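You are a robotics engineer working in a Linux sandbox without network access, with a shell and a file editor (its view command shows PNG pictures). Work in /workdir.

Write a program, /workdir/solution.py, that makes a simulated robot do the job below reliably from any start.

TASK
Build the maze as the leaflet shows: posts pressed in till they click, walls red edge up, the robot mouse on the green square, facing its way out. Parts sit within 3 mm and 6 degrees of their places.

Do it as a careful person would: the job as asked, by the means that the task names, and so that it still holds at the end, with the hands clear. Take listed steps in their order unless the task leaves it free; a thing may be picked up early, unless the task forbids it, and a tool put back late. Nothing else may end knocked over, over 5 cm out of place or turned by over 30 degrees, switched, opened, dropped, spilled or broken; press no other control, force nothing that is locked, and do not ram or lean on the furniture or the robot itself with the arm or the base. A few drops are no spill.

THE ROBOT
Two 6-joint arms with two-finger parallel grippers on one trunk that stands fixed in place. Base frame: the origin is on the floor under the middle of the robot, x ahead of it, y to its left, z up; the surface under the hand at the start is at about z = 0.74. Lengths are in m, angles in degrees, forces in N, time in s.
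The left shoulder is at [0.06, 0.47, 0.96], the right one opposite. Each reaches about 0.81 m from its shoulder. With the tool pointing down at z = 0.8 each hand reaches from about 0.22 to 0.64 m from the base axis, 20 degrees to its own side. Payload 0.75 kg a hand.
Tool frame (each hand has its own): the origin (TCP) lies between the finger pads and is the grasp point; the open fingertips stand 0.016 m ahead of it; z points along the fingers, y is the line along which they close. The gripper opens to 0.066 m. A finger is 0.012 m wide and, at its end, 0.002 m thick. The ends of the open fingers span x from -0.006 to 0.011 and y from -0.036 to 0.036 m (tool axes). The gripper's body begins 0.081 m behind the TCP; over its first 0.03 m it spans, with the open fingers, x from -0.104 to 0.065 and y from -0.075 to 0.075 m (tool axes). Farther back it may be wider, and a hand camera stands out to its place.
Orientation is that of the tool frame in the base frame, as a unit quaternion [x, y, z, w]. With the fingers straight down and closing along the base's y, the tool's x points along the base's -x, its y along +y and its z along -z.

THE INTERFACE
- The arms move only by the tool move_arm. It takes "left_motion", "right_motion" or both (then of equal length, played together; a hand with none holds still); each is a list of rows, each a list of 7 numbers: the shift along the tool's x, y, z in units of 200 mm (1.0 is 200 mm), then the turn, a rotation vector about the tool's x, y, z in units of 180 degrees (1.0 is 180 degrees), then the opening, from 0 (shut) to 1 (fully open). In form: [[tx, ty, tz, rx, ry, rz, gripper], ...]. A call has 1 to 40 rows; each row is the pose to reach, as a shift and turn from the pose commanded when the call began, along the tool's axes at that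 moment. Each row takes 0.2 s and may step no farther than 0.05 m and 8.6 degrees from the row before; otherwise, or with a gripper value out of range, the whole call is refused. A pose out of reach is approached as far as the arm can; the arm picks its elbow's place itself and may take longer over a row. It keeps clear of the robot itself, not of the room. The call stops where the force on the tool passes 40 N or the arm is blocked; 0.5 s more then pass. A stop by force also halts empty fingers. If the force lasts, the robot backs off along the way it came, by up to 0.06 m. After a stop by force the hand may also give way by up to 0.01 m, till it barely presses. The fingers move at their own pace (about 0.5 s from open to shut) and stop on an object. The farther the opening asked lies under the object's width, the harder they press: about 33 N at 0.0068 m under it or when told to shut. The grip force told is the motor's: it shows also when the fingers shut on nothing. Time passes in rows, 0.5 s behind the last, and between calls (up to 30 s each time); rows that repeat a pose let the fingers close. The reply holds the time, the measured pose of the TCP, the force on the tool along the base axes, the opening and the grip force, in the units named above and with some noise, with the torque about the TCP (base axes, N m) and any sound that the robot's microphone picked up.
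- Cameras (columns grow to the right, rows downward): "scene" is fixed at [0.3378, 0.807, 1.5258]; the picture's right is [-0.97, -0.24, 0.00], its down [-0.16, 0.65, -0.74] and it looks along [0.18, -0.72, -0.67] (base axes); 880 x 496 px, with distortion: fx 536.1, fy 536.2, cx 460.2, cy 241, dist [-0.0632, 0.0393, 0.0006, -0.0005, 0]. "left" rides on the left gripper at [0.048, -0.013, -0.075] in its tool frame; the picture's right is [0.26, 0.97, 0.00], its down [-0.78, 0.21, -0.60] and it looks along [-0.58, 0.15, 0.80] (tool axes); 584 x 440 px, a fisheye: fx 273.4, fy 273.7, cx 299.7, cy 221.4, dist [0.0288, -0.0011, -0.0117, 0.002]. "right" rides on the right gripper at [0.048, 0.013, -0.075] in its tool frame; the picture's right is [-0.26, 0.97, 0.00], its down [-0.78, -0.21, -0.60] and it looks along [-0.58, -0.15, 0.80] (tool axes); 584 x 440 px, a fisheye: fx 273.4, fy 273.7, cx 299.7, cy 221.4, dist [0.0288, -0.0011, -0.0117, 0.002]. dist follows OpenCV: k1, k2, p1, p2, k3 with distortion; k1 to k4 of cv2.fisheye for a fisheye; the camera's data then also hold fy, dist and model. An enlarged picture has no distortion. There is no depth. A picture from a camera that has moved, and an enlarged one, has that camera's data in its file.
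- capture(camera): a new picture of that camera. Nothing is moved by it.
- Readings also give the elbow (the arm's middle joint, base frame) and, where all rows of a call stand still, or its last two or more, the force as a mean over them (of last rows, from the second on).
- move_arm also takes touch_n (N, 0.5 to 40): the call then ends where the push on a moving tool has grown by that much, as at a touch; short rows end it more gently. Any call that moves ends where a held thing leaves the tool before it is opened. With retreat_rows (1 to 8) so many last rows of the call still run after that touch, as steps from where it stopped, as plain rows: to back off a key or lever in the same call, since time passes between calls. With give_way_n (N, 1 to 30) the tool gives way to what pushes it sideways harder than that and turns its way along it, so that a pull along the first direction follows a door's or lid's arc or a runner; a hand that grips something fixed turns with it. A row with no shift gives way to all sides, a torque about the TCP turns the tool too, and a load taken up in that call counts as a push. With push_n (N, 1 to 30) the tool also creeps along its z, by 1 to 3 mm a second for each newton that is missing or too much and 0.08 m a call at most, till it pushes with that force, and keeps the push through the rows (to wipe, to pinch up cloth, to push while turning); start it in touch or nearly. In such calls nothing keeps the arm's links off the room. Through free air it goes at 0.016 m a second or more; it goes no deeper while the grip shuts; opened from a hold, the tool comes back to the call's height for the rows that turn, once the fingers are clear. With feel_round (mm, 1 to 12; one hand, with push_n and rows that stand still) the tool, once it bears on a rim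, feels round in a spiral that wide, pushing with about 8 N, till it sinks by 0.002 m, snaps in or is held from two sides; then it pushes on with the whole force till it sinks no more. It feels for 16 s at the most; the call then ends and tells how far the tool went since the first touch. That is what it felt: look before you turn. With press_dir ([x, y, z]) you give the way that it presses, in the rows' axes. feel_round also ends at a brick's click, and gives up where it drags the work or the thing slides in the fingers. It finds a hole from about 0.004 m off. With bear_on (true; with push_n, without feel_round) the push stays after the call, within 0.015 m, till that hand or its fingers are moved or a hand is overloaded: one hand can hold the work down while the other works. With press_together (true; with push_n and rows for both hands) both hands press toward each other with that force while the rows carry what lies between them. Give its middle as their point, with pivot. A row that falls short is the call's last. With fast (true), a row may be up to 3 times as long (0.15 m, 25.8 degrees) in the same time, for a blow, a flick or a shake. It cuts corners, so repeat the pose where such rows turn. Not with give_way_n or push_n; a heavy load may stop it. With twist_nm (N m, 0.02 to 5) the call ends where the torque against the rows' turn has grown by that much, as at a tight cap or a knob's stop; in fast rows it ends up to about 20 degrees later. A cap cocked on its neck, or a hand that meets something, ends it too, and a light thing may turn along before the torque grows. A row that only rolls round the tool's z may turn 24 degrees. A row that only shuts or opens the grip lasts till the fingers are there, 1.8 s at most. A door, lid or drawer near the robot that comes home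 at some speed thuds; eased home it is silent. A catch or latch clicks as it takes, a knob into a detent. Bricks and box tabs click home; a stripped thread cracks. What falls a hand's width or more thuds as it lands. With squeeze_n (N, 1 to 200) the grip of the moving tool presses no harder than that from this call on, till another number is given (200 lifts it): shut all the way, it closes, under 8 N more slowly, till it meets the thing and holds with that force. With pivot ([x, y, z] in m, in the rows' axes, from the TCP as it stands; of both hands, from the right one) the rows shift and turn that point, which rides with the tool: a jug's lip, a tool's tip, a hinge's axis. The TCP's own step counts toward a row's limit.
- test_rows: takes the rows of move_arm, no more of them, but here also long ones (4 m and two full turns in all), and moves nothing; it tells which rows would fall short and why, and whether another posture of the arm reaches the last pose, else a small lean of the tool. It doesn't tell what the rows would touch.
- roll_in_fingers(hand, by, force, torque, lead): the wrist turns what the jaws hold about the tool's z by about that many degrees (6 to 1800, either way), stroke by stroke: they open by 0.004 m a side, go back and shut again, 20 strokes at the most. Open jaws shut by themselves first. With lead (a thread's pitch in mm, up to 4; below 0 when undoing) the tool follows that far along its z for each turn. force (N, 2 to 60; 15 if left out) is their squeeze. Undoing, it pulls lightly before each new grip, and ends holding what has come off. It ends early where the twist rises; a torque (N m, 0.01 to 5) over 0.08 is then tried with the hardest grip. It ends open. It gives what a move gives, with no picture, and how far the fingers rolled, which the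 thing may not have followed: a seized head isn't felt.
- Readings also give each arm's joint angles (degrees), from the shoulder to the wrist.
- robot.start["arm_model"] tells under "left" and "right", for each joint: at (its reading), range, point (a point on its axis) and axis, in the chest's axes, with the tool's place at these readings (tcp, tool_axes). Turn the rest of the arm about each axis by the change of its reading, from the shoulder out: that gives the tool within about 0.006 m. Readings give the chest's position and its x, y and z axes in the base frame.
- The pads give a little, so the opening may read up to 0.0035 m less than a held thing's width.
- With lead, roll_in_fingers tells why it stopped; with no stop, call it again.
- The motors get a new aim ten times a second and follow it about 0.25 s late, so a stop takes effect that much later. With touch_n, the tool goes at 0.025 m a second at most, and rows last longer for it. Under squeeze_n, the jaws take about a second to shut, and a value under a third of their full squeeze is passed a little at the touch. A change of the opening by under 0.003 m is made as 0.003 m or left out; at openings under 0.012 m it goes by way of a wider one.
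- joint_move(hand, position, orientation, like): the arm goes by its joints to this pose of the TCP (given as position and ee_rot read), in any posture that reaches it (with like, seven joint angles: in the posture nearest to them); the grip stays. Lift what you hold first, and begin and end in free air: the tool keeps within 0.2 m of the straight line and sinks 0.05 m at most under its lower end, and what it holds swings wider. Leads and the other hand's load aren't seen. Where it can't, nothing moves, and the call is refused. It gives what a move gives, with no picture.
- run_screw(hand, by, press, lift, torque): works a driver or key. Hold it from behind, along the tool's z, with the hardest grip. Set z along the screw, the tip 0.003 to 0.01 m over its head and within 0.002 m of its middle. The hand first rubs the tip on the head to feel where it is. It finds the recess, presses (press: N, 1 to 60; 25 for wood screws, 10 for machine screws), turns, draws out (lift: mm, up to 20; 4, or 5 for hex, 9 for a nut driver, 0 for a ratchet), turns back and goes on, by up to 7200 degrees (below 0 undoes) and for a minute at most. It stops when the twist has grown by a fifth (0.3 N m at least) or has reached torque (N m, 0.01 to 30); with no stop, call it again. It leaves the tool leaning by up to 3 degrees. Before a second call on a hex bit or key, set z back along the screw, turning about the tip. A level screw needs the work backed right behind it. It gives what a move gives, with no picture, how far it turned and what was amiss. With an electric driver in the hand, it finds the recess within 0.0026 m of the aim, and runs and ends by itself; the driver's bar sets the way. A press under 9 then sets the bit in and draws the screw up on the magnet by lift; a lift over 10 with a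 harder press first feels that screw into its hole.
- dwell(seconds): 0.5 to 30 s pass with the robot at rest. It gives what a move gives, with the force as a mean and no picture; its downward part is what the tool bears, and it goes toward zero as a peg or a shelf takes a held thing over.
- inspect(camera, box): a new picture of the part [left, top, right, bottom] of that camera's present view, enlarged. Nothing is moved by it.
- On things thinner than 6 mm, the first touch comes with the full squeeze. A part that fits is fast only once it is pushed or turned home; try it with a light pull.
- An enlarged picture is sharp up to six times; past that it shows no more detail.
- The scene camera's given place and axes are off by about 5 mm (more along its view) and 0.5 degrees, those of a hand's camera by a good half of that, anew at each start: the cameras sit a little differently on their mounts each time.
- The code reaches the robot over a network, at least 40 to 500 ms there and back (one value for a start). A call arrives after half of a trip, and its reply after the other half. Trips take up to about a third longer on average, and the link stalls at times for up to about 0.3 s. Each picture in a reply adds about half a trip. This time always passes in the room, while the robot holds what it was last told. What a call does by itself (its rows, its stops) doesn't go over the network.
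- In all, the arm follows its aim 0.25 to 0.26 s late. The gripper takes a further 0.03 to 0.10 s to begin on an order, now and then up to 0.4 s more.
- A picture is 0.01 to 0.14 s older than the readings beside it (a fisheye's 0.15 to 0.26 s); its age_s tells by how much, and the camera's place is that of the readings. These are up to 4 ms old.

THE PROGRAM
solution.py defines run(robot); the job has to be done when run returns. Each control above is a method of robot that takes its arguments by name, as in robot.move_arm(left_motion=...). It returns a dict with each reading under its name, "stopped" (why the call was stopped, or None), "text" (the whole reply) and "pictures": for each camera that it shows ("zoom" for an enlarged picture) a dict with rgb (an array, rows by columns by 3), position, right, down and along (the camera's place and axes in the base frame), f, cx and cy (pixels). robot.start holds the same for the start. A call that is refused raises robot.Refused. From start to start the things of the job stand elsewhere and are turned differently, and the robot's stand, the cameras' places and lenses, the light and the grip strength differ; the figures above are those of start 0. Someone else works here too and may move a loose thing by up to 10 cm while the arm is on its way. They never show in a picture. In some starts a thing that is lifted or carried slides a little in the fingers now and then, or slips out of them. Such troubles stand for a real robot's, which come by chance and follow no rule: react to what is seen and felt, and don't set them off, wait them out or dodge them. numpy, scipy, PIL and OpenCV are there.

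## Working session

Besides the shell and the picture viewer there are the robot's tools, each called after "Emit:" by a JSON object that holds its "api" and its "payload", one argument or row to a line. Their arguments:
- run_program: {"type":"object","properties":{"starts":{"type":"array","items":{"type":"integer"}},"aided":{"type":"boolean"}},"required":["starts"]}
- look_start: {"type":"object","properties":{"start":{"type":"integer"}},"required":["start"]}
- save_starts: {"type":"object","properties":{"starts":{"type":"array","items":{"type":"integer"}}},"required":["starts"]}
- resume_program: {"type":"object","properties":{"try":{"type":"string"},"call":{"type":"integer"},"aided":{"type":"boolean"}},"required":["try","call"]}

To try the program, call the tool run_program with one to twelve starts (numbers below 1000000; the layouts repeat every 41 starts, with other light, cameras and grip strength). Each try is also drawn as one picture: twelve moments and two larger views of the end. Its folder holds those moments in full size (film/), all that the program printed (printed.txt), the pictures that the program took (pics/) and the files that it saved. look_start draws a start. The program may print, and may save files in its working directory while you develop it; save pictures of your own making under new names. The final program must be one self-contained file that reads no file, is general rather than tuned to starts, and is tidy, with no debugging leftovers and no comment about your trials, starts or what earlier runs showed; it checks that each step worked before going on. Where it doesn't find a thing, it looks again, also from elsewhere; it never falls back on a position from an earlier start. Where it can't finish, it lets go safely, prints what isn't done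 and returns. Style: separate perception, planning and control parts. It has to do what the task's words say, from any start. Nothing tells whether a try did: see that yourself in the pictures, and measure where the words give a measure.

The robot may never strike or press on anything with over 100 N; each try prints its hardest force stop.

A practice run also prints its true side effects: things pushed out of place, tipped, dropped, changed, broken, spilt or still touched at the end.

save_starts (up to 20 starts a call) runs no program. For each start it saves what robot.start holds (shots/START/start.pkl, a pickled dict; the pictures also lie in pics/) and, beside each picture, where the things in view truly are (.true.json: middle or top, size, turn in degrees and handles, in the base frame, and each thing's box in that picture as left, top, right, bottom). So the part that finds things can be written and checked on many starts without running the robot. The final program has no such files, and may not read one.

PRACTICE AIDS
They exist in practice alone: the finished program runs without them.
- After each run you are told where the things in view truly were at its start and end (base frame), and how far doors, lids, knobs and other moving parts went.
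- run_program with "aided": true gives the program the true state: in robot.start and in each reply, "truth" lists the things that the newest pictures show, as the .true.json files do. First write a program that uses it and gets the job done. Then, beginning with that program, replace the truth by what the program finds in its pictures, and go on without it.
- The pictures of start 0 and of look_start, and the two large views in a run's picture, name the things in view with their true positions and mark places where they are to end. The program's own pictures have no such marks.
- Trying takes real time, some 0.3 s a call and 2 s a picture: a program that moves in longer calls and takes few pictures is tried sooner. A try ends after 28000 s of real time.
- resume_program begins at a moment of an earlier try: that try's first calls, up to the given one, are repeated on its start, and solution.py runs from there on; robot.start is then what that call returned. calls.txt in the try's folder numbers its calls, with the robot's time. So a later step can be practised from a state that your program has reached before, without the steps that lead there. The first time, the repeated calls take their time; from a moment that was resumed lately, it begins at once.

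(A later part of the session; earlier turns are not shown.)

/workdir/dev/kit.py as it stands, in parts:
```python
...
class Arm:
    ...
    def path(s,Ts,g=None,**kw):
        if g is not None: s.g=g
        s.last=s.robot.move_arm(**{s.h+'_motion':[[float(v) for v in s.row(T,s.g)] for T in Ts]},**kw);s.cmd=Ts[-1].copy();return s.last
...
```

```bash
cd /workdir && sed -n 150,720p src/60_job.py | grep -v "# dbg"
```

```text
        return None

    def survey(self):
        """Look over the table until every part is accounted for, first where a lost one was last."""
        last = [tuple(part.pose[:2, 3]) for part in self.scene.missing() if part.pose is not None]
        spots = sorted(2 * last + LOOKOUTS, key=lambda spot: min((math.dist(spot, p) for p in last), default=0))
        eyes = {spot: [] for spot in spots}
        for number, spot in enumerate(3 * spots):
            if not self.scene.missing():
                return
            for hand in filter(self.load, self.hands):
                self.park(hand)
            point = np.r_[spot, 0.0]
            view = self.look_at(point, 0.26, eyes[spot])
            if view:
                eyes[spot].append(view.eye)
                placed_parts = [step.part for step in self.steps if step.done]
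                self.scene.recheck(view, [part for part in self.scene.parts if last and part not in placed_parts])
                self.scene.discover(view, point)
                for part in self.scene.missing():
                    if part.pose is not None or number >= 2 * len(spots):
                        for T in suspects(part.kind, view, point, self.scene.solids()):
                            if self.scrutinise(part, T, [view]):
                                break
        if self.scene.missing():
            raise Hopeless(f"a {self.scene.missing()[0].kind.name} is nowhere to be seen")

    def scrutinise(self, part, T, views):
        """Look from several sides for a part near T, and note where it is.  Returns whether it is there."""
        kind, solids = part.kind, self.scene.solids(part)
        part.lose()
        while len(views) < 4:
            view = self.look_at(apply(T, kind.middle), 0.24, [view.eye for view in views])
            if not view:
                break
            views = views + [view]
            if len(views) < 2:
                continue
            fit, sureness = pin_down(kind, views, T, solids)
            T = fit.pose
            if credible(kind, fit, views, solids, 0.66) and (sureness > 0.3 or len(views) == 4):
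                self.scene.enter(part, T)
                part.certain = True
                return True
            if not fit.convinces(0.5):
                break
        return False

    def orient(self, hand, view):
        """Correct where the hand is by the board's edges in its picture."""
        fit = register([view], self.scene.solids(), 1.5 * MM, 0.4 * DEG, (8, 5, 3))
        if fit.convinces(0.5, 40):
            hand.model.add(hand.q, fit)
            view.pose = hand.model.camera(hand.q)

    def locate(self, hand, part, spread):
        """See anew where a part is that the hand is about to take."""
        kind = part.kind
        view = hand.picture(apply(part.pose, kind.middle), 140 if kind is WALL else 90)
        if part.hand:
            view.blinds += part.hand.shape.solids(inv(view.pose) @ part.hand.tool, part.hand.width)
        fit = refit_part(kind, view, part.pose, spread, self.scene.solids(part))
        if fit.convinces():
            part.pose = fit.pose
        return fit.convinces()

    def examine(self, hand, part, twice=False):
        """See how the part sits in the fingers, and where the hand is over the board.

        The hand's own camera judges depth badly, so the other one may look too.
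        """
        if hand.width < 0.5 * part.width:
            raise Trouble(f"the {part.kind.name} has slipped out of the {hand.name} hand")
        guesses, width = [part.held], hand.width + 1 * MM
        if part.kind is POST and abs(width - part.width) > 1.3 * MM:
            guesses, part.width = rolled(part.held, width), width
            part.held = guesses[0]
        view = hand.picture((apply(hand.tool, PINCH) + apply(hand.tool @ part.held, np.zeros(3))) / 2)
        own = view.at(hand.model.mount)
        fit = held_part(part.kind, own, guesses)
        if fit.convinces():
            part.held = flush_post(own, fit.pose) if part.kind is POST and part.width < 15 * MM else fit.pose
        self.orient(hand, view)
        part.pose = hand.tool @ part.held
        middle = apply(part.pose, part.kind.middle)
        side = self.look_at(middle, 0.2, [view.eye, middle + EZ]) if twice else None
        if side:
            side.blinds += hand.shape.solids(inv(side.pose) @ hand.tool, hand.width)
            both = held_in_both(part.kind, view, side, [part.pose, hand.tool @ guesses[0]], self.scene.solids(part))
            self.park(hand.other)
            if both.convinces(0.55):
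                part.pose, part.held = both.pose, inv(hand.tool) @ both.pose
                return True
        return fit.convinces()

    def check(self, hand, part):
        """See where a part that was let go has come to rest."""
        kind = part.kind
        view = hand.picture(apply(part.pose, kind.middle), 140)
        self.orient(hand, view)
        solids = self.scene.solids(part)
        fit = fit_part(kind, view, scattered(part.pose, 0.3 * RESTING, 8), RESTING, solids, 4 * MM)
        if not fit.convinces(0.8):
            fit = better(fit, refit_part(kind, view, part.pose, ASKEW, solids))
        near = apart(fit.pose, part.pose)[0] < 4 * MM
        if near and fit.convinces(0.5) and colour_evidence(kind, view, fit.pose, solids) > -0.12:
            part.pose, part.certain = fit.pose, False
        elif not self.scrutinise(part, part.pose, []):
            raise Trouble(f"the {kind.name} is not where it was put")

    # Handling

    def take(self, hand, part, tool, opening, grasp, width):
        """Pick up a part that stands or lies somewhere."""
        self.park(hand.other)
        hand.opening = opening
        expected, planned, loose = part.pose, inv(part.pose) @ tool, not self.seated(part)
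        levels = apply(part.pose, part.kind.points)[:, 2]
        height = levels.max() + 20 * MM + abs(tool[2, 1]) * opening / 2 - apply(tool, PINCH)[2]
        self.hover(hand, tool, height)
        if not self.locate(hand, part, RESTING):
            part.lose()
            raise Trouble(f"the {part.kind.name} is no longer there")
        if (apart(part.pose, expected) > [9 * MM, 9 * DEG]).any():
            raise Trouble(f"the {part.kind.name} has been moved")
        tool = part.pose @ planned
        if apart(tool, hand.tool)[1] > 2.5 * DEG:
            self.hover(hand, tool, height, rest=1)
        hand.descend(PINCH, apply(tool, PINCH), 1 * MM)
        self.clasp(hand, part, grasp, width)
        rise = hand.draw(PINCH, [5 * MM, 13 * MM] if part.kind.pegged else [10 * MM])
        if rise < 2 * MM and hand.draw(PINCH, [14 * MM]) < 2 * MM:
            self.abandon(hand, part)
            raise Trouble(f"the {part.kind.name} does not come up")
        hand.glide(raised(hand.tool, 35 * MM), rest=2)
        firm = self.examine(hand, part) and part.kind.depth(apply(inv(part.held), PINCH)) > 1.5 * MM
        if not firm and loose and len(part.misgrasps) < 3:
            self.set_back(hand, part, levels.min())
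            raise Trouble(f"the {part.kind.name} hangs badly in the {hand.name} hand")

    def clasp(self, hand, part, grasp, width):
        """Shut the fingers, and feel by their opening that they hold the part and nothing else."""
        opening, widest = hand.opening, {POST: 21 * MM, WALL: width + 0.7 * MM}.get(part.kind, width + 4 * MM)
        hand.grip(0.0)
        if not 0.5 * width < hand.width < widest:
            part.misgrasps.append(apply(hand.tool, PINCH))
            hand.grip(opening)
            raise Trouble(f"the {hand.name} hand has no good hold of the {part.kind.name}")
        part.hand, part.held, part.width, part.jostled = hand, inv(grasp), width, False

    def abandon(self, hand, part):
        """Let go of a part that is stuck or badly held."""
        part.misgrasps.append(apply(hand.tool, PINCH))
        hand.travel([hand.q])
        hand.grip(min(hand.width + 2 * GAP, FULL_OPENING))
        part.lose()

    def set_back(self, hand, part, floor):
        """Set a badly held part down again, where it is easier to get at if there is room."""
        load = apply(part.held, part.kind.points)
        drop = apply(hand.tool, load)[:, 2].min() - floor - 2 * MM
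        tool = way_back(hand, raised(hand.tool, -drop), load, self.obstacles(hand))
        hand.glide(raised(tool, drop), 0.01)
        hand.descend(PINCH, apply(tool, PINCH), 2 * MM)
        part.pose = hand.tool @ part.held
        self.abandon(hand, part)

    def line_up(self, hand, part, T, planned):
        """Hover with the part over T until it is seen to hang right."""
        unseen = 0
        for _ in range(5):
            self.hover(hand, T @ inv(part.held), 15 * MM)
            seen = self.examine(hand, part, twice=not part.kind.pegged or part.jostled or unseen > 0)
            if (apart(part.held, planned) > [4 * MM, 5 * DEG]).any():
                raise Trouble(f"the {part.kind.name} has slid in the fingers")
            if seen and apart(T, part.pose)[1] < 2 * DEG:
                return
            unseen += not seen
        if unseen > 3:
            self.lay_down(hand, part)
        raise Trouble(f"the {part.kind.name} does not hang right in the {hand.name} hand")

    def lower(self, hand, part, place, stop):
        """Bring the part down to the stop, feeling for its seat if it has one."""
        foot = -part.kind.peg * EZ
        end, rise = apply(stop, foot), (place.pose[2, 3] + place.entry - stop[2, 3]) * stop[:3, 2]
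        mouth, planned, bias = end + rise, part.held, np.zeros(3)
        out, side, _ = hand.bearings(mouth)
        for attempt, aside in enumerate(np.array([0, 0, 1, -1, 2, -2]) * MM):
            self.line_up(hand, part, pose(rise - 3 * MM * out) @ stop, planned)
            point = apply(part.held, foot)
            if place.entry:
                hand.descend(point, mouth - 3 * MM * out + aside * side + 1 * MM * EZ, 0.7 * MM)
                if (hand.feel_in(point, mouth + aside * side, part.kind.pegged)
                        and hand.sink(point, end[2], 8 * MM) < 4 * MM):
                    return
            else:
                hand.descend(point, mouth - bias + 1 * MM * EZ, 0.6 * MM)
                miss = (apply(hand.tool, point) - mouth) * [1, 1, 0]
                if np.linalg.norm(miss) < place.tolerance * (1 + 0.2 * attempt):
                    return
                bias += 0.6 * miss
            part.jostled = True
            hand.draw(point, np.arange(5 * MM, mouth[2] + 9 * MM - apply(hand.tool, point)[2], 7 * MM))
        raise Trouble(f"the {part.kind.name} does not go in")

    def put(self, hand, part, place, stop, opening):
        """Lower the part into its place, let go and see where it comes to rest."""
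        self.park(hand.other)
        self.lower(hand, part, place, stop)
        hand.grip(opening)
        part.hand, part.pose = None, part.kind.like(place.pose, stop)
        part.clicked = "snap" in hand.sounds and part.kind is POST
        hand.draw(PINCH, [12 * MM])
        hand.glide(raised(hand.tool, 30 * MM), rest=3)
        self.check(hand, part)

    def press(self, part, strongest):
        """Press on a part's top with the shut fingertips, harder and harder until it clicks."""
        top = apply(part.pose, HEIGHT * EZ)
        hand, tool = way_to_press(self.hands, top, self.scene.solids(part))
        self.park(hand.other)
        hand.opening = 0.0
        self.hover(hand, tool, 15 * MM, rest=1)
        hand.descend(FINGERTIP, top + 1.5 * MM * EZ, 1 * MM)
        hand.sink(FINGERTIP, top[2] - 1.5 * MM, 3 * MM)
        q = hand.q
        for force in range(6, strongest + 1, 5):
            if "snap" in hand.sounds or hand.force[2] > 32:
                break
            hand.push(FINGERTIP, -force * EZ, q)
        part.clicked = "snap" in hand.sounds
        hand.push(FINGERTIP, -1 * EZ, q)
        hand.glide(raised(hand.tool, 30 * MM), rest=0 if part.clicked else 3)
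        if not part.clicked:
            self.check(hand, part)

    def drag(self, part, hand, tool, shift):
        """Pull a part that is hard to get at into the open, with the shut fingertips on its top."""
        top = apply(tool, FINGERTIP)
        self.park(hand.other)
        hand.opening = 0.0
        self.hover(hand, tool, HOVER)
        self.orient(hand, hand.picture(top))
        hand.descend(FINGERTIP, top + 1.5 * MM * EZ, 1.5 * MM)
        hand.sink(FINGERTIP, top[2] - 2 * MM, 3 * MM)
        hand.glide(pose(shift) @ hand.tool, 0.006, 1, hand.lead(FINGERTIP, -4 * EZ, hand.q))
        part.pose = pose((apply(hand.tool, FINGERTIP) - top) * [1, 1, 0]) @ part.pose
        hand.glide(raised(hand.tool, HOVER))
        part.lose()

    def hand_over(self, giver, part, T, grasp, width):
        taker = giver.other
        self.park(taker)
        self.reach(giver, T @ inv(part.held), rest=3)
        before = part.held
        if not (self.examine(giver, part) or self.examine(giver, part, twice=True)):
            self.lay_down(giver, part)
            raise Trouble(f"the {part.kind.name} does not hang right in the {giver.name} hand")
        if (apart(part.held, before) > [4 * MM, 5 * DEG]).any():
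            raise Trouble(f"the {part.kind.name} has slid in the fingers")
        taker.opening = width + 2 * GAP
        self.reach(taker, part.pose @ grasp @ pose(-HOVER * EZ), rest=3)
        if not self.locate(taker, part, ASKEW):
            raise Trouble(f"the {taker.name} hand does not see the {part.kind.name}")
        tool = part.pose @ grasp
        if apart(tool, taker.tool)[1] > 2.5 * DEG:
            self.reach(taker, tool @ pose(-HOVER * EZ))
        opening = part.width + 2 * GAP
        try:
            for back, across in ((25 * MM, 2 * MM), (12 * MM, 1.5 * MM), (0, 1.2 * MM)):
                taker.settle(PINCH, apply(tool, PINCH) - back * tool[:3, 2], across + 0.1 * back)
            self.clasp(taker, part, grasp, width)
            giver.grip(opening)
        finally:
            empty = part.hand.other
            empty.glide(empty.tool @ pose(-HOVER * EZ))
        self.park(giver)
        self.examine(taker, part)

    def recover(self):
        """After a trouble, note what has slipped away and lift the hands clear."""
        reply = self.robot.dwell(seconds=1)
        for hand in self.hands:
            hand.read(reply)
            part = self.load(hand)
            if part and hand.width < 0.5 * part.width:
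                part.lose()
            if apply(hand.tool, PINCH)[2] < HEIGHT + 15 * MM:
                with contextlib.suppress(Trouble):
                    if hand.draw(PINCH, [6 * MM, 14 * MM]) < 2 * MM and self.load(hand):
                        self.abandon(hand, part)
                    hand.glide(raised(hand.tool, 40 * MM))

    def lay_down(self, hand, part):
        """Lay a part down in front of the board, just as it is held."""
        self.park(hand.other)
        points = np.vstack([apply(hand.tool @ part.held, part.kind.points), apply(hand.tool, hand.shape.points)])
        tool = pose(CLEARING + 3 * MM * EZ - points[points[:, 2].argmin()]) @ hand.tool
        self.hover(hand, tool, HOVER)
        with contextlib.suppress(Trouble):
            hand.descend(PINCH, apply(tool, PINCH), 2 * MM)
        hand.grip(min(part.width + 2 * GAP, FULL_OPENING))
        part.lose()
        hand.glide(raised(hand.tool, 60 * MM))

    def let_go(self):
        """Lay down whatever is still held and clear the hands."""
        for hand in self.hands:
            if self.load(hand):
                self.lay_down(hand, self.load(hand))
        for hand in self.hands:
            self.park(hand)

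    # The leaflet's steps

    def relays(self, step):
        """Where the step's part may be set down on its way."""
        if step.kind is POST:
            return [other.place for other in self.steps if other.kind is POST and not other.part and other is not step]
        if step.kind is BEACON:
            return []
        return [Place(upright(CLEARING, yaw * DEG)) for yaw in range(0, 360 // len(step.kind.twins), 15)]

    def seated(self, part):
        """Whether a part stands in a hole or a slot."""
        return (part.kind.pegged and tilt_of(part.pose) < 10 * DEG
                or any(step.kind is WALL is part.kind and step.met(part.pose, 4 * MM) for step in self.steps))

    def fetch(self, step):
        """Choose a part for the step, a hand and a grasp, and pick the part up."""
        kind, taken = step.kind, [other.part for other in self.steps]
        step.route = Route(self.hands, kind, step.place, self.relays(step), self.meetings, self.scene.solids(step.part))
        spares = [step.part] if step.part else [p for p in self.scene.parts if p.kind is kind and p not in taken]
        pairs = [(hand, spare) for spare in spares for hand in self.hands]
        choices = [(hand, ways_to_take(hand, kind, spare.pose, self.scene.solids(spare),
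                                       (0,) if self.seated(spare) else SKEWS)) for hand, spare in pairs]
        for (_, spare), (_, options) in zip(pairs, choices):
            options.shun(spare.misgrasps)
        cost, n, k = step.route.pick(choices)
        (hand, part), options = pairs[n], choices[n][1]
        cost = options.costs[k] if np.isfinite(cost) else np.inf
        step.part, step.route.solids = part, self.scene.solids(part)
        on_tyres = kind is MOUSE and tilt_of(part.pose) < 20 * DEG
        if cost > (12 if part.certain else 40) + 6 * step.drags and not (self.seated(part) or on_tyres):
            drag_cost, *way = way_to_drag(self.hands, kind, part.pose, step.route.solids)
            if drag_cost + 3 < cost and step.drags < 6:
                step.drags += 1
                self.drag(part, *way)
                return
        if not np.isfinite(cost):
            part.lose()
            step.misses += 1
            raise (Trouble if step.misses < 4 else Hopeless)(f"no hand gets at the {kind.name}")
        part.pose = options.parts[k]
        self.take(hand, part, options.tools[k], options.openings[k], kind.grasps[k], kind.widths[k])

    def carry(self, step):
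        """Take the part that is held one leg further: to its place, a relay or the other hand."""
        part = step.part
        hand, grasp = part.hand, inv(part.held)
        cost, place, stop, opening = step.route.put(hand, grasp, part.width)
        for depth, limit in ((1, 2 * HANDOVER_COST), (2, np.inf)):
            if cost >= limit:
                other_cost, T, new, width = step.route.handover(hand, grasp, part.width, depth, cost)
                if other_cost < cost:
                    self.hand_over(hand, part, T, new, width)
                    return
        if np.isfinite(cost):
            self.put(hand, part, place, stop, opening)
        else:
            self.lay_down(hand, part)

    def advance(self, step):
        """Do the next thing that the step needs."""
        self.survey()
        part = step.part
        if not part:
            self.fetch(step)
        elif part.hand:
            self.carry(step)
        elif part.clicked:
            # A post that has clicked stays, even if it was only set down on its way.
            filled = min(self.steps, key=lambda other: apart(other.place.pose, part.pose)[0])
            step.part, filled.part, filled.done = None, part, True
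        elif not step.met(part.pose, 0.3 * MM * step.tries):
            nearly = step.met(part.pose, 4 * MM)
            if nearly and not part.certain:
                self.scrutinise(part, part.pose, [])
            else:
                step.tries += nearly and step.tries < 3
                self.fetch(step)
        elif step.kind is POST and step.tries < 3:
            step.tries += 1
            self.press(part, 36)
        else:
            step.done = True

    def attempt(self, name, action, *arguments):
        """Do something, and recover if it ends in a trouble.  Returns whether it went smoothly."""
        try:
            action(*arguments)
            return True
        except Trouble as trouble:
            print(f"{name}: {trouble}")
            self.recover()
            return False

    def popped(self):
        """Whether a post was heard popping out; the step of the nearest one is then reopened."""
        posts = [step for step in self.steps if step.kind is POST and step.done]
        pullers = [hand for hand in self.hands if posts and "pop" in hand.sounds]
        for hand in pullers:
            step = min(posts, key=lambda step: apart(step.place.pose, hand.tool)[0])
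            step.part.lose()
            step.reopen()
        return bool(pullers)

    def install(self, step):
        """Work at the step, with a limit to moves and to troubles.  Returns whether the next may follow."""
        troubles = 0
        for _ in range(30):
            for hand in self.hands:
                hand.sounds = ""
            troubles += not self.attempt(step.name, self.advance, step)
            if self.popped() or troubles > 5:
                break
            if step.done:
                return True
        return False

    def review(self):
        """Look over what is built, and reopen the steps whose parts are not in place."""
        self.let_go()
        self.survey()
        unseen = [step for step in self.steps if step.done]
        while unseen:
            step = unseen[0]
            view = self.look_at(step.place.pose[:3, 3] + HEIGHT * EZ, 0.2)
            if not view:
                raise Hopeless(f"no hand gets a view of the {step.name}")
            for other in list(unseen):
                part, solids = other.part, self.scene.solids(other.part)
                fit = fit_part(part.kind, view, scattered(part.pose, 0.2 * RESTING, 4), RESTING, solids, 3 * MM)
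                if credible(part.kind, fit, [view], solids, 0.62) and other.met(fit.pose, 0.9 * MM):
                    unseen.remove(other)
            if step in unseen:
                unseen.remove(step)
                if not (self.scrutinise(step.part, step.part.pose, [view]) and step.met(step.part.pose, 0.9 * MM)):
                    step.reopen()

    def build(self):
        """Take the open steps in order; review the maze at the end and whenever a step goes badly."""
        for _ in range(10):
            all(self.install(step) for step in self.steps if not step.done)
            if self.attempt("review", self.review) and all(step.done for step in self.steps):
                return


def run(robot):
    builder = Builder(robot)
    try:
        builder.prepare()
        builder.build()
    except (Trouble, Hopeless, robot.Refused) as reason:
        print(f"Giving up: {reason}")
    try:
        builder.let_go()
    except (Trouble, robot.Refused) as reason:
        print(f"The hands could not be cleared: {reason}")
    undone = [step.name for step in builder.steps if not step.done]
    print("Not done: " + ", ".join(undone) if undone else "The maze is built.")
```

```bash
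cd /workdir && head -c 1500 runs/072_start24/calls.txt; wc -l runs/072_start24/calls.txt; ls runs/072_start24/pics | wc -l; ls runs/072_start24/pics | head -5
```

```text
1 1.5 s joint_move
2 3.4 s joint_move
3 6.4 s move_arm
4 6.7 s capture
5 9.9 s move_arm
6 10.2 s capture
7 10.8 s inspect
8 13.9 s move_arm
9 14.1 s capture
10 14.7 s inspect
11 19.8 s move_arm
12 20.1 s capture
13 20.6 s inspect
14 22.9 s move_arm
15 23.2 s capture
16 23.7 s inspect
17 27.3 s move_arm
18 27.6 s capture
19 28.0 s inspect
20 30.8 s move_arm
21 31.1 s capture
22 31.5 s inspect
23 35.3 s move_arm
24 35.5 s capture
25 36.0 s inspect
26 41.1 s move_arm
27 41.4 s capture
28 41.9 s inspect
29 46.3 s move_arm
30 46.5 s capture
31 47.0 s inspect
32 51.6 s move_arm
33 52.5 s joint_move
34 55.5 s move_arm
35 55.8 s capture
36 59.1 s move_arm
37 59.4 s capture
38 59.9 s inspect
39 63.0 s move_arm
40 63.3 s capture
41 63.8 s inspect
42 68.8 s move_arm
43 69.1 s capture
44 69.6 s inspect
45 72.0 s move_arm
46 72.2 s capture
47 72.8 s inspect
48 76.5 s move_arm
49 76.8 s capture
50 77.3 s inspect
51 80.4 s move_arm
52 80.7 s capture
53 81.2 s inspect
54 84.9 s move_arm
55 85.2 s capture
56 85.7 s inspect
57 90.9 s move_arm
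58 91.1 s capture
59 91.7 s inspect
60 96.0 s move_arm
61 96.3 s capture
62 96.9 s inspect
63 101.4 s move_arm
64 102.4 s joint_move
65 105.0 s move_arm
66 105.2 s inspect
67 111.0 s move_arm
68 111.2 s inspect
69 114.8 s move_arm
70 115.8 s joint_move
71 119.6 s move_arm
72 119.9 s inspect
73 123.4 s move_arm
74 123.7 s inspect
75 127.9 s move_arm
76 128.2 s inspect
77 132.2 s move_arm
78 133.1 s joint_move
79 138.7 s move_arm
80 139.0 s inspect
81 140.3964 runs/072_start24/calls.txt
380
000_left.json
000_left.png
000_right.json
000_right.png
000_scene.json
```

```bash
cd /workdir && ls runs/072_start24/pics | grep png | tr '\n' ' '; grep -n "POST_HOLES =" src/10_kit.py; cat runs/072_start24/pics/$(ls runs/072_start24/pics | grep json | sed -n 50p) | head -c 600
```

```text
000_left.png 000_right.png 000_scene.png 005_left.png 007_left.png 008_zoom.png 011_left.png 012_zoom.png 015_left.png 016_zoom.png 018_left.png 019_zoom.png 022_left.png 023_zoom.png 025_left.png 026_zoom.png 029_left.png 030_zoom.png 033_left.png 034_zoom.png 037_left.png 038_zoom.png 043_right.png 046_right.png 047_zoom.png 049_right.png 050_zoom.png 053_right.png 054_zoom.png 056_right.png 057_zoom.png 060_right.png 061_zoom.png 063_right.png 064_zoom.png 067_right.png 068_zoom.png 071_right.png 072_zoom.png 075_right.png 076_zoom.png 081_zoom.png 084_zoom.png 089_zoom.png 091_zoom.png 094_zoom.png 099_zoom.png 1007_zoom.png 1009_zoom.png 1016_zoom.png 1020_zoom.png 1024_zoom.png 1026_zoom.png 109_zoom.png 112_zoom.png 129_zoom.png 134_zoom.png 145_zoom.png 147_zoom.png 159_zoom.png 176_zoom.png 186_zoom.png 189_zoom.png 192_zoom.png 194_zoom.png 197_zoom.png 200_zoom.png 202_zoom.png 205_zoom.png 209_zoom.png 212_zoom.png 216_zoom.png 219_zoom.png 228_zoom.png 230_zoom.png 232_zoom.png 234_zoom.png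 236_zoom.png 247_zoom.png 252_zoom.png 254_zoom.png 258_zoom.png 267_zoom.png 271_zoom.png 282_zoom.png 284_zoom.png 303_zoom.png 307_zoom.png 312_zoom.png 314_zoom.png 323_zoom.png 325_zoom.png 328_zoom.png 337_zoom.png 339_zoom.png 342_zoom.png 352_zoom.png 354_zoom.png 359_zoom.png 363_zoom.png 365_zoom.png 373_zoom.png 376_zoom.png 394_zoom.png 399_zoom.png 408_zoom.png 410_zoom.png 420_zoom.png 436_zoom.png 445_zoom.png 447_zoom.png 460_zoom.png 464_zoom.png 474_zoom.png 476_zoom.png 488_zoom.png 502_zoom.png 512_zoom.png 514_zoom.png 529_zoom.png 541_zoom.png 550_zoom.png 552_zoom.png 566_zoom.png 578_zoom.png 587_zoom.png 589_zoom.png 600_zoom.png 616_zoom.png 624_zoom.png 626_zoom.png 628_zoom.png 638_zoom.png 642_zoom.png 650_zoom.png 652_zoom.png 654_zoom.png 670_zoom.png 672_zoom.png 684_zoom.png 686_zoom.png 691_zoom.png 693_zoom.png 708_zoom.png 710_zoom.png 726_zoom.png 730_zoom.png 739_zoom.png 741_zoom.png 743_zoom.png 764_zoom.png 766_zoom.png 774_zoom.png 777_zoom.png 779_zoom.png 787_zoom.png 789_zoom.png 800_zoom.png 804_zoom.png 812_zoom.png 815_zoom.png 833_zoom.png 837_zoom.png 845_zoom.png 847_zoom.png 849_zoom.png 864_zoom.png 866_zoom.png 874_zoom.png 876_zoom.png 878_zoom.png 896_zoom.png 898_zoom.png 906_zoom.png 909_zoom.png 911_zoom.png 925_zoom.png 929_zoom.png 941_zoom.png 943_zoom.png 945_zoom.png 955_zoom.png 958_zoom.png 970_zoom.png 974_zoom.png 983_zoom.png 985_zoom.png 987_zoom.png 996_zoom.png 998_zoom.png 13:POST_HOLES = [(3, 2), (2, 2), (3, 1), (1, 2), (2, 1), (1, 1)]
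{"position": [0.4186, 0.1246, 0.9075], "right": [-0.2324, 0.9724, 0.0238], "down": [0.7411, 0.1611, 0.6517], "along": [0.6298, 0.1691, -0.7581], "f": 398.2, "cx": 285.7, "cy": 476.2, "age_s": 0.184}
```

```bash
cd /workdir && cat > /tmp/cs.py <<'EOF'
import sys,glob,os,cv2,numpy as np
d,a,b=sys.argv[1],int(sys.argv[2]),int(sys.argv[3])
fs=sorted((int(os.path.basename(f).split('_')[0]),f) for f in glob.glob(d+'/pics/*.png'))
fs=[(n,f) for n,f in fs if a<=n<=b]
t=[]
for n,f in fs:
    im=cv2.resize(cv2.imread(f),(260,260)); cv2.putText(im,str(n),(4,18),0,0.6,(0,255,255),2); t.append(im)
while len(t)%6: t.append(t[0]*0)
cv2.imwrite('/tmp/cs.png',np.vstack([np.hstack(t[i:i+6]) for i in range(0,len(t),6)]))
EOF
python3 /tmp/cs.py runs/072_start24 176 285
```

```text
(no output)
```

View /tmp/cs.png

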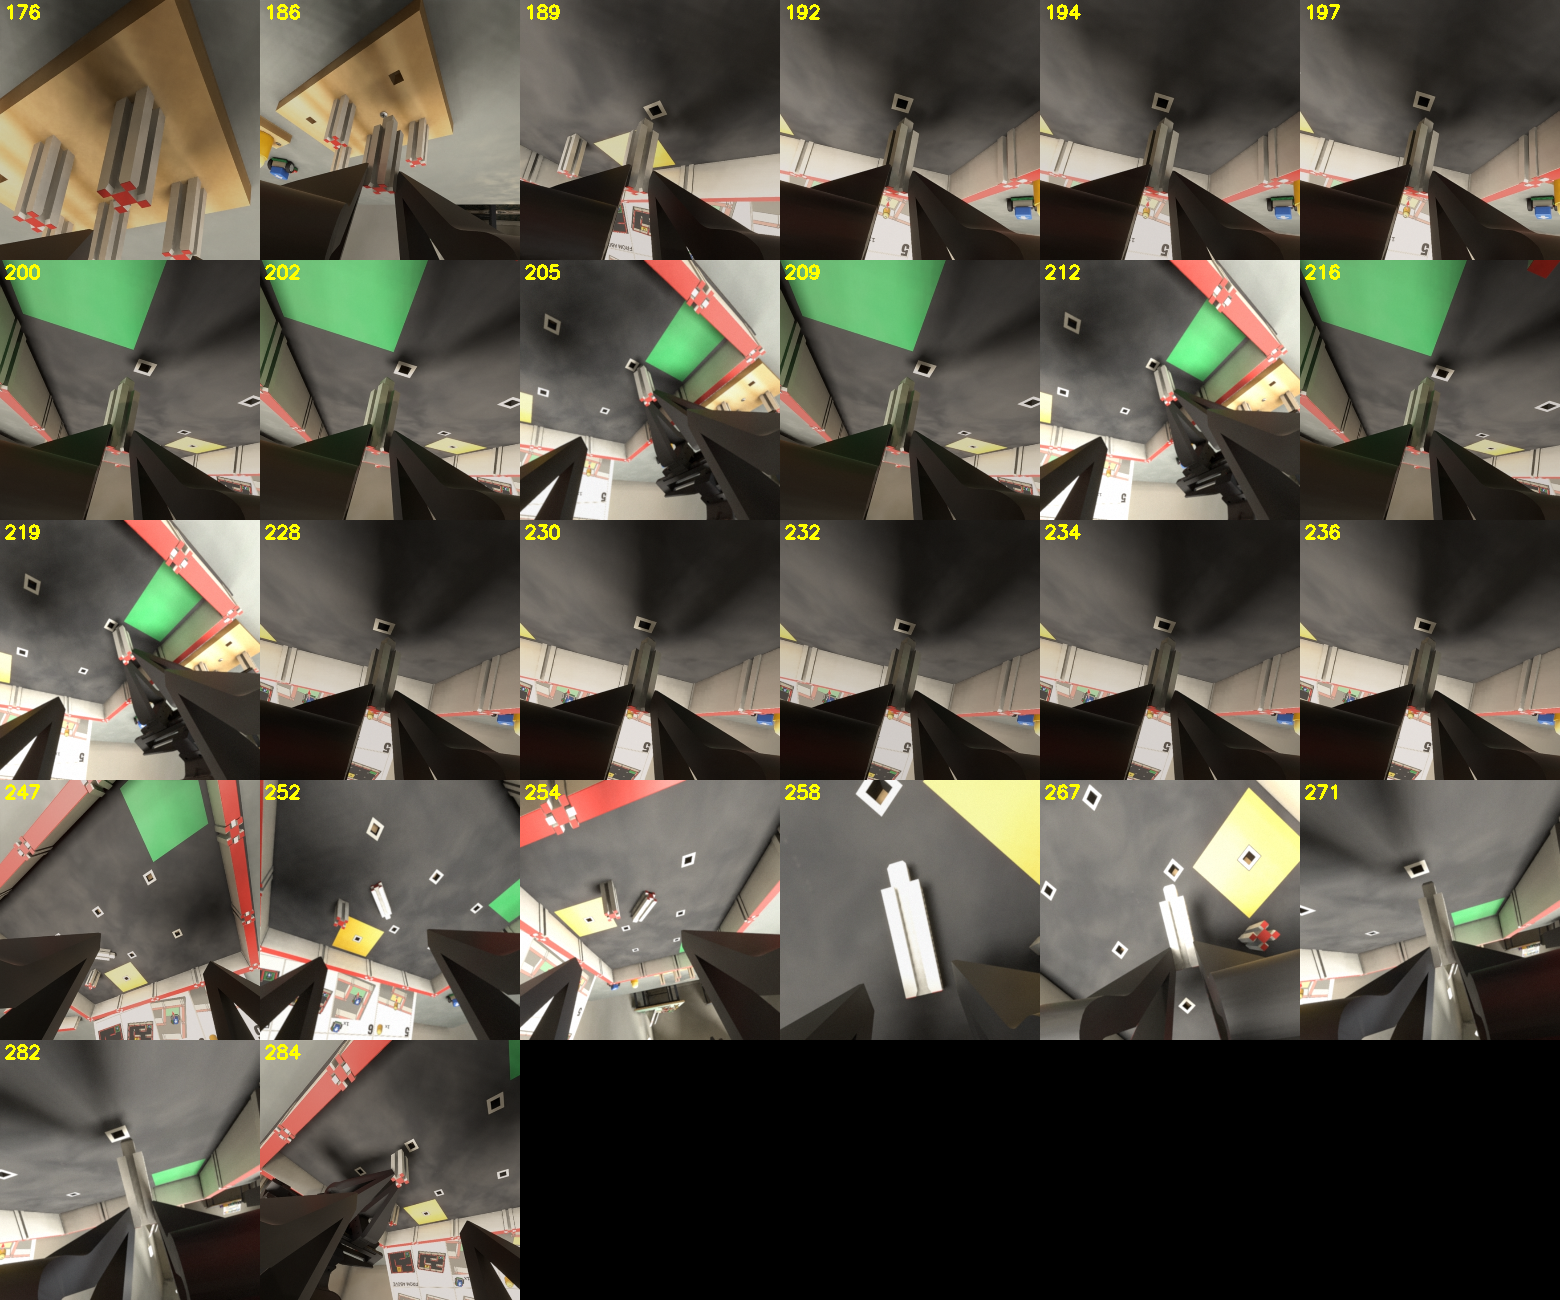

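Emit:
{"api": "run_program", "payload": {
  "starts": [25,26,27,28,29]
}}

```text
start 25: the program ran to its end; ended at 977 s after 664 calls; force stops 0; side effects: none; picture: runs/073_start25/film.png
truly, at the start (base frame, m): maze wall middle [0.372, -0.284, 0.76], turned -54.0 degrees; maze wall middle [0.463, -0.276, 0.76], turned -90.0 degrees; maze wall middle [0.524, -0.324, 0.76], turned -117.0 degrees; maze wall middle [0.582, -0.337, 0.76], turned -87.0 degrees; maze wall middle [0.641, -0.261, 0.76], turned -106.0 degrees; maze wall middle [0.703, -0.301, 0.76], turned -110.0 degrees; goal beacon middle [0.645, 0.265, 0.77], turned 90.0 degrees; robot mouse middle [0.64, 0.383, 0.756], turned -82.0 degrees; maze post middle [0.455, 0.325, 0.768], turned -90.0 degrees; maze post middle [0.505, 0.325, 0.768], turned -90.0 degrees; maze post middle [0.555, 0.325, 0.768], turned -90.0 degrees; maze post middle [0.455, 0.275, 0.768], turned -90.0 degrees; maze post middle [0.505, 0.275, 0.768], turned -90.0 degrees; maze post middle [0.555, 0.275, 0.768], turned -90.0 degrees
truly, at the end (base frame, m): maze wall middle [0.605, -0.045, 0.772], turned -91.0 degrees; maze wall middle [0.47, 0.09, 0.772], turned 0.0 degrees; maze wall middle [0.605, 0.135, 0.772], turned -90.0 degrees; maze wall middle [0.65, 0.0, 0.772], turned -180.0 degrees; maze wall middle [0.515, 0.045, 0.772], turned -90.0 degrees; maze wall middle [0.56, -0.09, 0.772], turned -180.0 degrees; goal beacon middle [0.65, -0.045, 0.77], turned 16.0 degrees; robot mouse middle [0.471, 0.135, 0.768], turned -92.0 degrees; maze post middle [0.515, 0.09, 0.768], turned 1.0 degrees; maze post middle [0.515, 0.0, 0.768], turned -90.0 degrees; maze post middle [0.515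, -0.09, 0.768], turned 180.0 degrees; maze post middle [0.605, 0.0, 0.768], turned -180.0 degrees; maze post middle [0.605, 0.09, 0.768], turned 2.0 degrees; maze post middle [0.605, -0.09, 0.768], turned 179.0 degrees
wall from (1, 0) to (1, 1): the wall has slid in the fingers
wall from (2, 2) to (2, 3): the wall has slid in the fingers
The maze is built.

start 26: the program ran to its end; ended at 1290 s after 817 calls; force stops 0; side effects: none; picture: runs/073_start26/film.png
truly, at the start (base frame, m): maze wall middle [0.434, -0.265, 0.76], turned -120.0 degrees; maze wall middle [0.493, -0.281, 0.76], turned -85.0 degrees; maze wall middle [0.53, -0.289, 0.76], turned -97.0 degrees; maze wall middle [0.579, -0.292, 0.76], turned -107.0 degrees; maze wall middle [0.636, -0.292, 0.76], turned -75.0 degrees; maze wall middle [0.716, -0.306, 0.76], turned -87.0 degrees; goal beacon middle [0.645, 0.265, 0.77], turned 90.0 degrees; robot mouse middle [0.68, 0.397, 0.756], turned -60.0 degrees; maze post middle [0.455, 0.325, 0.768], turned -90.0 degrees; maze post middle [0.505, 0.325, 0.768], turned -90.0 degrees; maze post middle [0.555, 0.325, 0.768], turned -90.0 degrees; maze post middle [0.455, 0.275, 0.768], turned -90.0 degrees; maze post middle [0.505, 0.275, 0.768], turned -90.0 degrees; maze post middle [0.555, 0.275, 0.768], turned -90.0 degrees
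truly, at the end (base frame, m): maze wall middle [0.65, 0.001, 0.772], turned 180.0 degrees; maze wall middle [0.515, 0.046, 0.772], turned 90.0 degrees; maze wall middle [0.47, 0.09, 0.772], turned 0.0 degrees; maze wall middle [0.605, 0.136, 0.772], turned -90.0 degrees; maze wall middle [0.606, -0.045, 0.772], turned -90.0 degrees; maze wall middle [0.56, -0.089, 0.772], turned 180.0 degrees; goal beacon middle [0.65, -0.045, 0.77], turned -8.0 degrees; robot mouse middle [0.471, 0.135, 0.768], turned -90.0 degrees; maze post middle [0.515, 0.09, 0.768], turned -90.0 degrees; maze post middle [0.515, 0.0, 0.768], turned -90.0 degrees; maze post middle [0.515, -0.09, 0.768], turned -180.0 degrees; maze post middle [0.605, 0.0, 0.768], turned 180.0 degrees; maze post middle [0.605, 0.09, 0.768], turned 0.0 degrees; maze post middle [0.605, -0.09, 0.768], turned 180.0 degrees
post at (2, 2): the post has slid in the fingers
wall from (0, 2) to (1, 2): the wall hangs badly in the left hand
wall from (2, 2) to (3, 2): the right arm was held up: stopped in row 4 (right hand): the held thing left the tool; the commanded pose is now the measured one
mouse on the green square: the mouse is no longer there
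The maze is built.

start 27: the program ran to its end; ended at 1204 s after 741 calls; force stops 0; side effects: none; picture: runs/073_start27/film.png
truly, at the start (base frame, m): maze wall middle [0.383, -0.288, 0.76], turned -112.0 degrees; maze wall middle [0.5, -0.33, 0.76], turned -89.0 degrees; maze wall middle [0.539, -0.276, 0.76], turned -95.0 degrees; maze wall middle [0.579, -0.31, 0.76], turned -95.0 degrees; maze wall middle [0.648, -0.318, 0.76], turned -82.0 degrees; maze wall middle [0.693, -0.305, 0.76], turned -87.0 degrees; goal beacon middle [0.645, 0.265, 0.77], turned 90.0 degrees; robot mouse middle [0.659, 0.339, 0.756], turned -71.0 degrees; maze post middle [0.455, 0.325, 0.768], turned -90.0 degrees; maze post middle [0.505, 0.325, 0.768], turned -90.0 degrees; maze post middle [0.555, 0.325, 0.768], turned -90.0 degrees; maze post middle [0.455, 0.275, 0.768], turned -90.0 degrees; maze post middle [0.505, 0.275, 0.768], turned -90.0 degrees; maze post middle [0.555, 0.275, 0.768], turned -90.0 degrees
truly, at the end (base frame, m): maze wall middle [0.65, 0.001, 0.772], turned -180.0 degrees; maze wall middle [0.47, 0.09, 0.772], turned 0.0 degrees; maze wall middle [0.605, 0.135, 0.772], turned -90.0 degrees; maze wall middle [0.515, 0.045, 0.772], turned -90.0 degrees; maze wall middle [0.605, -0.045, 0.772], turned -91.0 degrees; maze wall middle [0.56, -0.09, 0.772], turned 180.0 degrees; goal beacon middle [0.65, -0.045, 0.77], turned -70.0 degrees; robot mouse middle [0.471, 0.135, 0.768], turned -90.0 degrees; maze post middle [0.515, 0.09, 0.768], turned 0.0 degrees; maze post middle [0.515, 0.0, 0.768], turned -90.0 degrees; maze post middle [0.515, -0.09, 0.768], turned -91.0 degrees; maze post middle [0.605, 0.0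, 0.768], turned 179.0 degrees; maze post middle [0.605, 0.09, 0.768], turned 0.0 degrees; maze post middle [0.605, -0.09, 0.768], turned 179.0 degrees
post at (3, 1): the post has slid in the fingers
The maze is built.

start 28: the program ran to its end; ended at 1078 s after 675 calls; force stops 0; side effects: none; picture: runs/073_start28/film.png
truly, at the start (base frame, m): maze wall middle [0.399, -0.276, 0.76], turned -67.0 degrees; maze wall middle [0.464, -0.329, 0.76], turned -105.0 degrees; maze wall middle [0.538, -0.287, 0.76], turned -88.0 degrees; maze wall middle [0.568, -0.322, 0.76], turned -89.0 degrees; maze wall middle [0.625, -0.284, 0.76], turned -98.0 degrees; maze wall middle [0.767, -0.302, 0.76], turned -79.0 degrees; goal beacon middle [0.645, 0.265, 0.77], turned 90.0 degrees; robot mouse middle [0.709, 0.379, 0.756], turned -62.0 degrees; maze post middle [0.455, 0.325, 0.768], turned -90.0 degrees; maze post middle [0.505, 0.325, 0.768], turned -90.0 degrees; maze post middle [0.555, 0.325, 0.768], turned -90.0 degrees; maze post middle [0.455, 0.275, 0.768], turned -90.0 degrees; maze post middle [0.505, 0.275, 0.768], turned -90.0 degrees; maze post middle [0.555, 0.275, 0.768], turned -90.0 degrees
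truly, at the end (base frame, m): maze wall middle [0.605, -0.045, 0.772], turned -90.0 degrees; maze wall middle [0.605, 0.135, 0.772], turned -90.0 degrees; maze wall middle [0.47, 0.09, 0.772], turned 0.0 degrees; maze wall middle [0.515, 0.045, 0.772], turned -90.0 degrees; maze wall middle [0.65, 0.001, 0.772], turned -180.0 degrees; maze wall middle [0.56, -0.09, 0.772], turned 180.0 degrees; goal beacon middle [0.65, -0.045, 0.77], turned 5.0 degrees; robot mouse middle [0.47, 0.134, 0.768], turned -90.0 degrees; maze post middle [0.515, 0.09, 0.768], turned -1.0 degrees; maze post middle [0.515, 0.0, 0.768], turned -88.0 degrees; maze post middle [0.515, -0.09, 0.768], turned -90.0 degrees; maze post middle [0.605, 0.0, 0.768], turned -177.0 degrees; maze post middle [0.605, 0.09, 0.768], turned 0.0 degrees; maze post middle [0.605, -0.09, 0.768], turned 180.0 degrees
The maze is built.

start 29: the program ran to its end; ended at 1257 s after 834 calls; force stops 0; side effects: none; picture: runs/073_start29/film.png
truly, at the start (base frame, m): maze wall middle [0.332, -0.245, 0.76], turned -98.0 degrees; maze wall middle [0.43, -0.309, 0.76], turned -84.0 degrees; maze wall middle [0.524, -0.27, 0.76], turned -78.0 degrees; maze wall middle [0.58, -0.316, 0.76], turned -72.0 degrees; maze wall middle [0.635, -0.291, 0.76], turned -92.0 degrees; maze wall middle [0.687, -0.314, 0.76], turned -106.0 degrees; goal beacon middle [0.645, 0.265, 0.77], turned 90.0 degrees; robot mouse middle [0.762, 0.252, 0.756], turned -43.0 degrees; maze post middle [0.455, 0.325, 0.768], turned -90.0 degrees; maze post middle [0.505, 0.325, 0.768], turned -90.0 degrees; maze post middle [0.555, 0.325, 0.768], turned -90.0 degrees; maze post middle [0.455, 0.275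, 0.768], turned -90.0 degrees; maze post middle [0.505, 0.275, 0.768], turned -90.0 degrees; maze post middle [0.555, 0.275, 0.768], turned -90.0 degrees
truly, at the end (base frame, m): maze wall middle [0.65, 0.0, 0.772], turned 0.0 degrees; maze wall middle [0.515, 0.045, 0.772], turned -90.0 degrees; maze wall middle [0.604, 0.135, 0.772], turned -90.0 degrees; maze wall middle [0.47, 0.09, 0.772], turned -180.0 degrees; maze wall middle [0.605, -0.045, 0.772], turned -90.0 degrees; maze wall middle [0.56, -0.09, 0.772], turned 180.0 degrees; goal beacon middle [0.65, -0.045, 0.77], turned 23.0 degrees; robot mouse middle [0.47, 0.135, 0.768], turned -91.0 degrees; maze post middle [0.515, 0.09, 0.768], turned 0.0 degrees; maze post middle [0.515, 0.0, 0.768], turned 0.0 degrees; maze post middle [0.515, -0.09, 0.768], turned 180.0 degrees; maze post middle [0.605, 0.0, 0.768], turned 179.0 degrees; maze post middle [0.605, 0.09, 0.768], turned 1.0 degrees; maze post middle [0.605, -0.09, 0.768], turned 179.0 degrees
post at (3, 1): the post has slid in the fingers
beacon on the gold square: the beacon has slid in the fingers
The maze is built.
```

```bash
cd /workdir && ls runs/073_start25/film | tr '\n' ' '; python3 - <<'EOF'
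import cv2,glob,numpy as np
runs=sorted(glob.glob('runs/072_*')+glob.glob('runs/073_*'))
for r in runs[:1]:
    for f in sorted(glob.glob(r+'/film/*')): 
        im=cv2.imread(f); print(f, None if im is None else im.shape)
EOF
grep -n -i "beacon" src/10_kit.py
```

```text
00_0s.png 01_34s.png 02_75s.png 03_118s.png 04_166s.png 05_241s.png 06_306s.png 07_422s.png 08_579s.png 09_731s.png 10_866s.png 11_977s.png runs/072_start20/film/00_0s.png (400, 640, 3)
runs/072_start20/film/01_41s.png (400, 640, 3)
runs/072_start20/film/02_90s.png (400, 640, 3)
runs/072_start20/film/03_139s.png (400, 640, 3)
runs/072_start20/film/04_197s.png (400, 640, 3)
runs/072_start20/film/05_312s.png (400, 640, 3)
runs/072_start20/film/06_438s.png (400, 640, 3)
runs/072_start20/film/07_677s.png (400, 640, 3)
runs/072_start20/film/08_797s.png (400, 640, 3)
runs/072_start20/film/09_932s.png (400, 640, 3)
runs/072_start20/film/10_1160s.png (400, 640, 3)
runs/072_start20/film/11_1321s.png (400, 640, 3)
156:BEACON_SOLIDS = [turned((12, 0), (12, 30)), turned((3.45, 0), (3.45, -7), (2.5, -8.7), (1, -9.5)),
158:BEACON_EDGES = np.vstack([ring(12, 0, 36), ring(12, 30, 36), ring(10, 30, 24)])
159:BEACON_CONTOURS = [Contour(solid, ANY) for solid in BEACON_SOLIDS]
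230:BEACON = Kind("beacon", 1, BEACON_EDGES, BEACON_CONTOURS, BEACON_SOLIDS, 24, [(GOLD, patch((0, 0, 14), 20, 20))],
236:KINDS = [POST, WALL, BEACON, MOUSE]
```

```bash
cd /workdir && cat > dev/ends.py <<'EOF'
import cv2,glob,sys,os,numpy as np
runs=sorted(sum((glob.glob(p) for p in sys.argv[1:]),[]))
t=[]
for r in runs:
    fs=sorted((int(os.path.basename(f).split('_')[0]),f) for f in glob.glob(r+'/pics/*.png'))
    row=[]
    for n,f in fs[-3:]:
        im=cv2.resize(cv2.imread(f),(310,310)); cv2.putText(im,r.split('_')[-1]+' #'+str(n),(4,18),0,0.6,(0,255,255),2); row.append(im)
    t.append(np.hstack(row))
if len(t)%2: t.append(t[0]*0)
cv2.imwrite('/tmp/cs.png',np.vstack([np.hstack(t[i:i+2]) for i in range(0,len(t),2)]))
t=[]
for r in runs:
    im=cv2.imread(r+'/film.png')[620:980,0:640]
    t.append(im)
while len(t)%3: t.append(t[0]*0)
cv2.imwrite('/tmp/cs2.png',np.vstack([np.hstack(t[i:i+3]) for i in range(0,len(t),3)]))
EOF
python3 dev/ends.py 'runs/072_*' 'runs/073_*'
```

```text
(no output)
```

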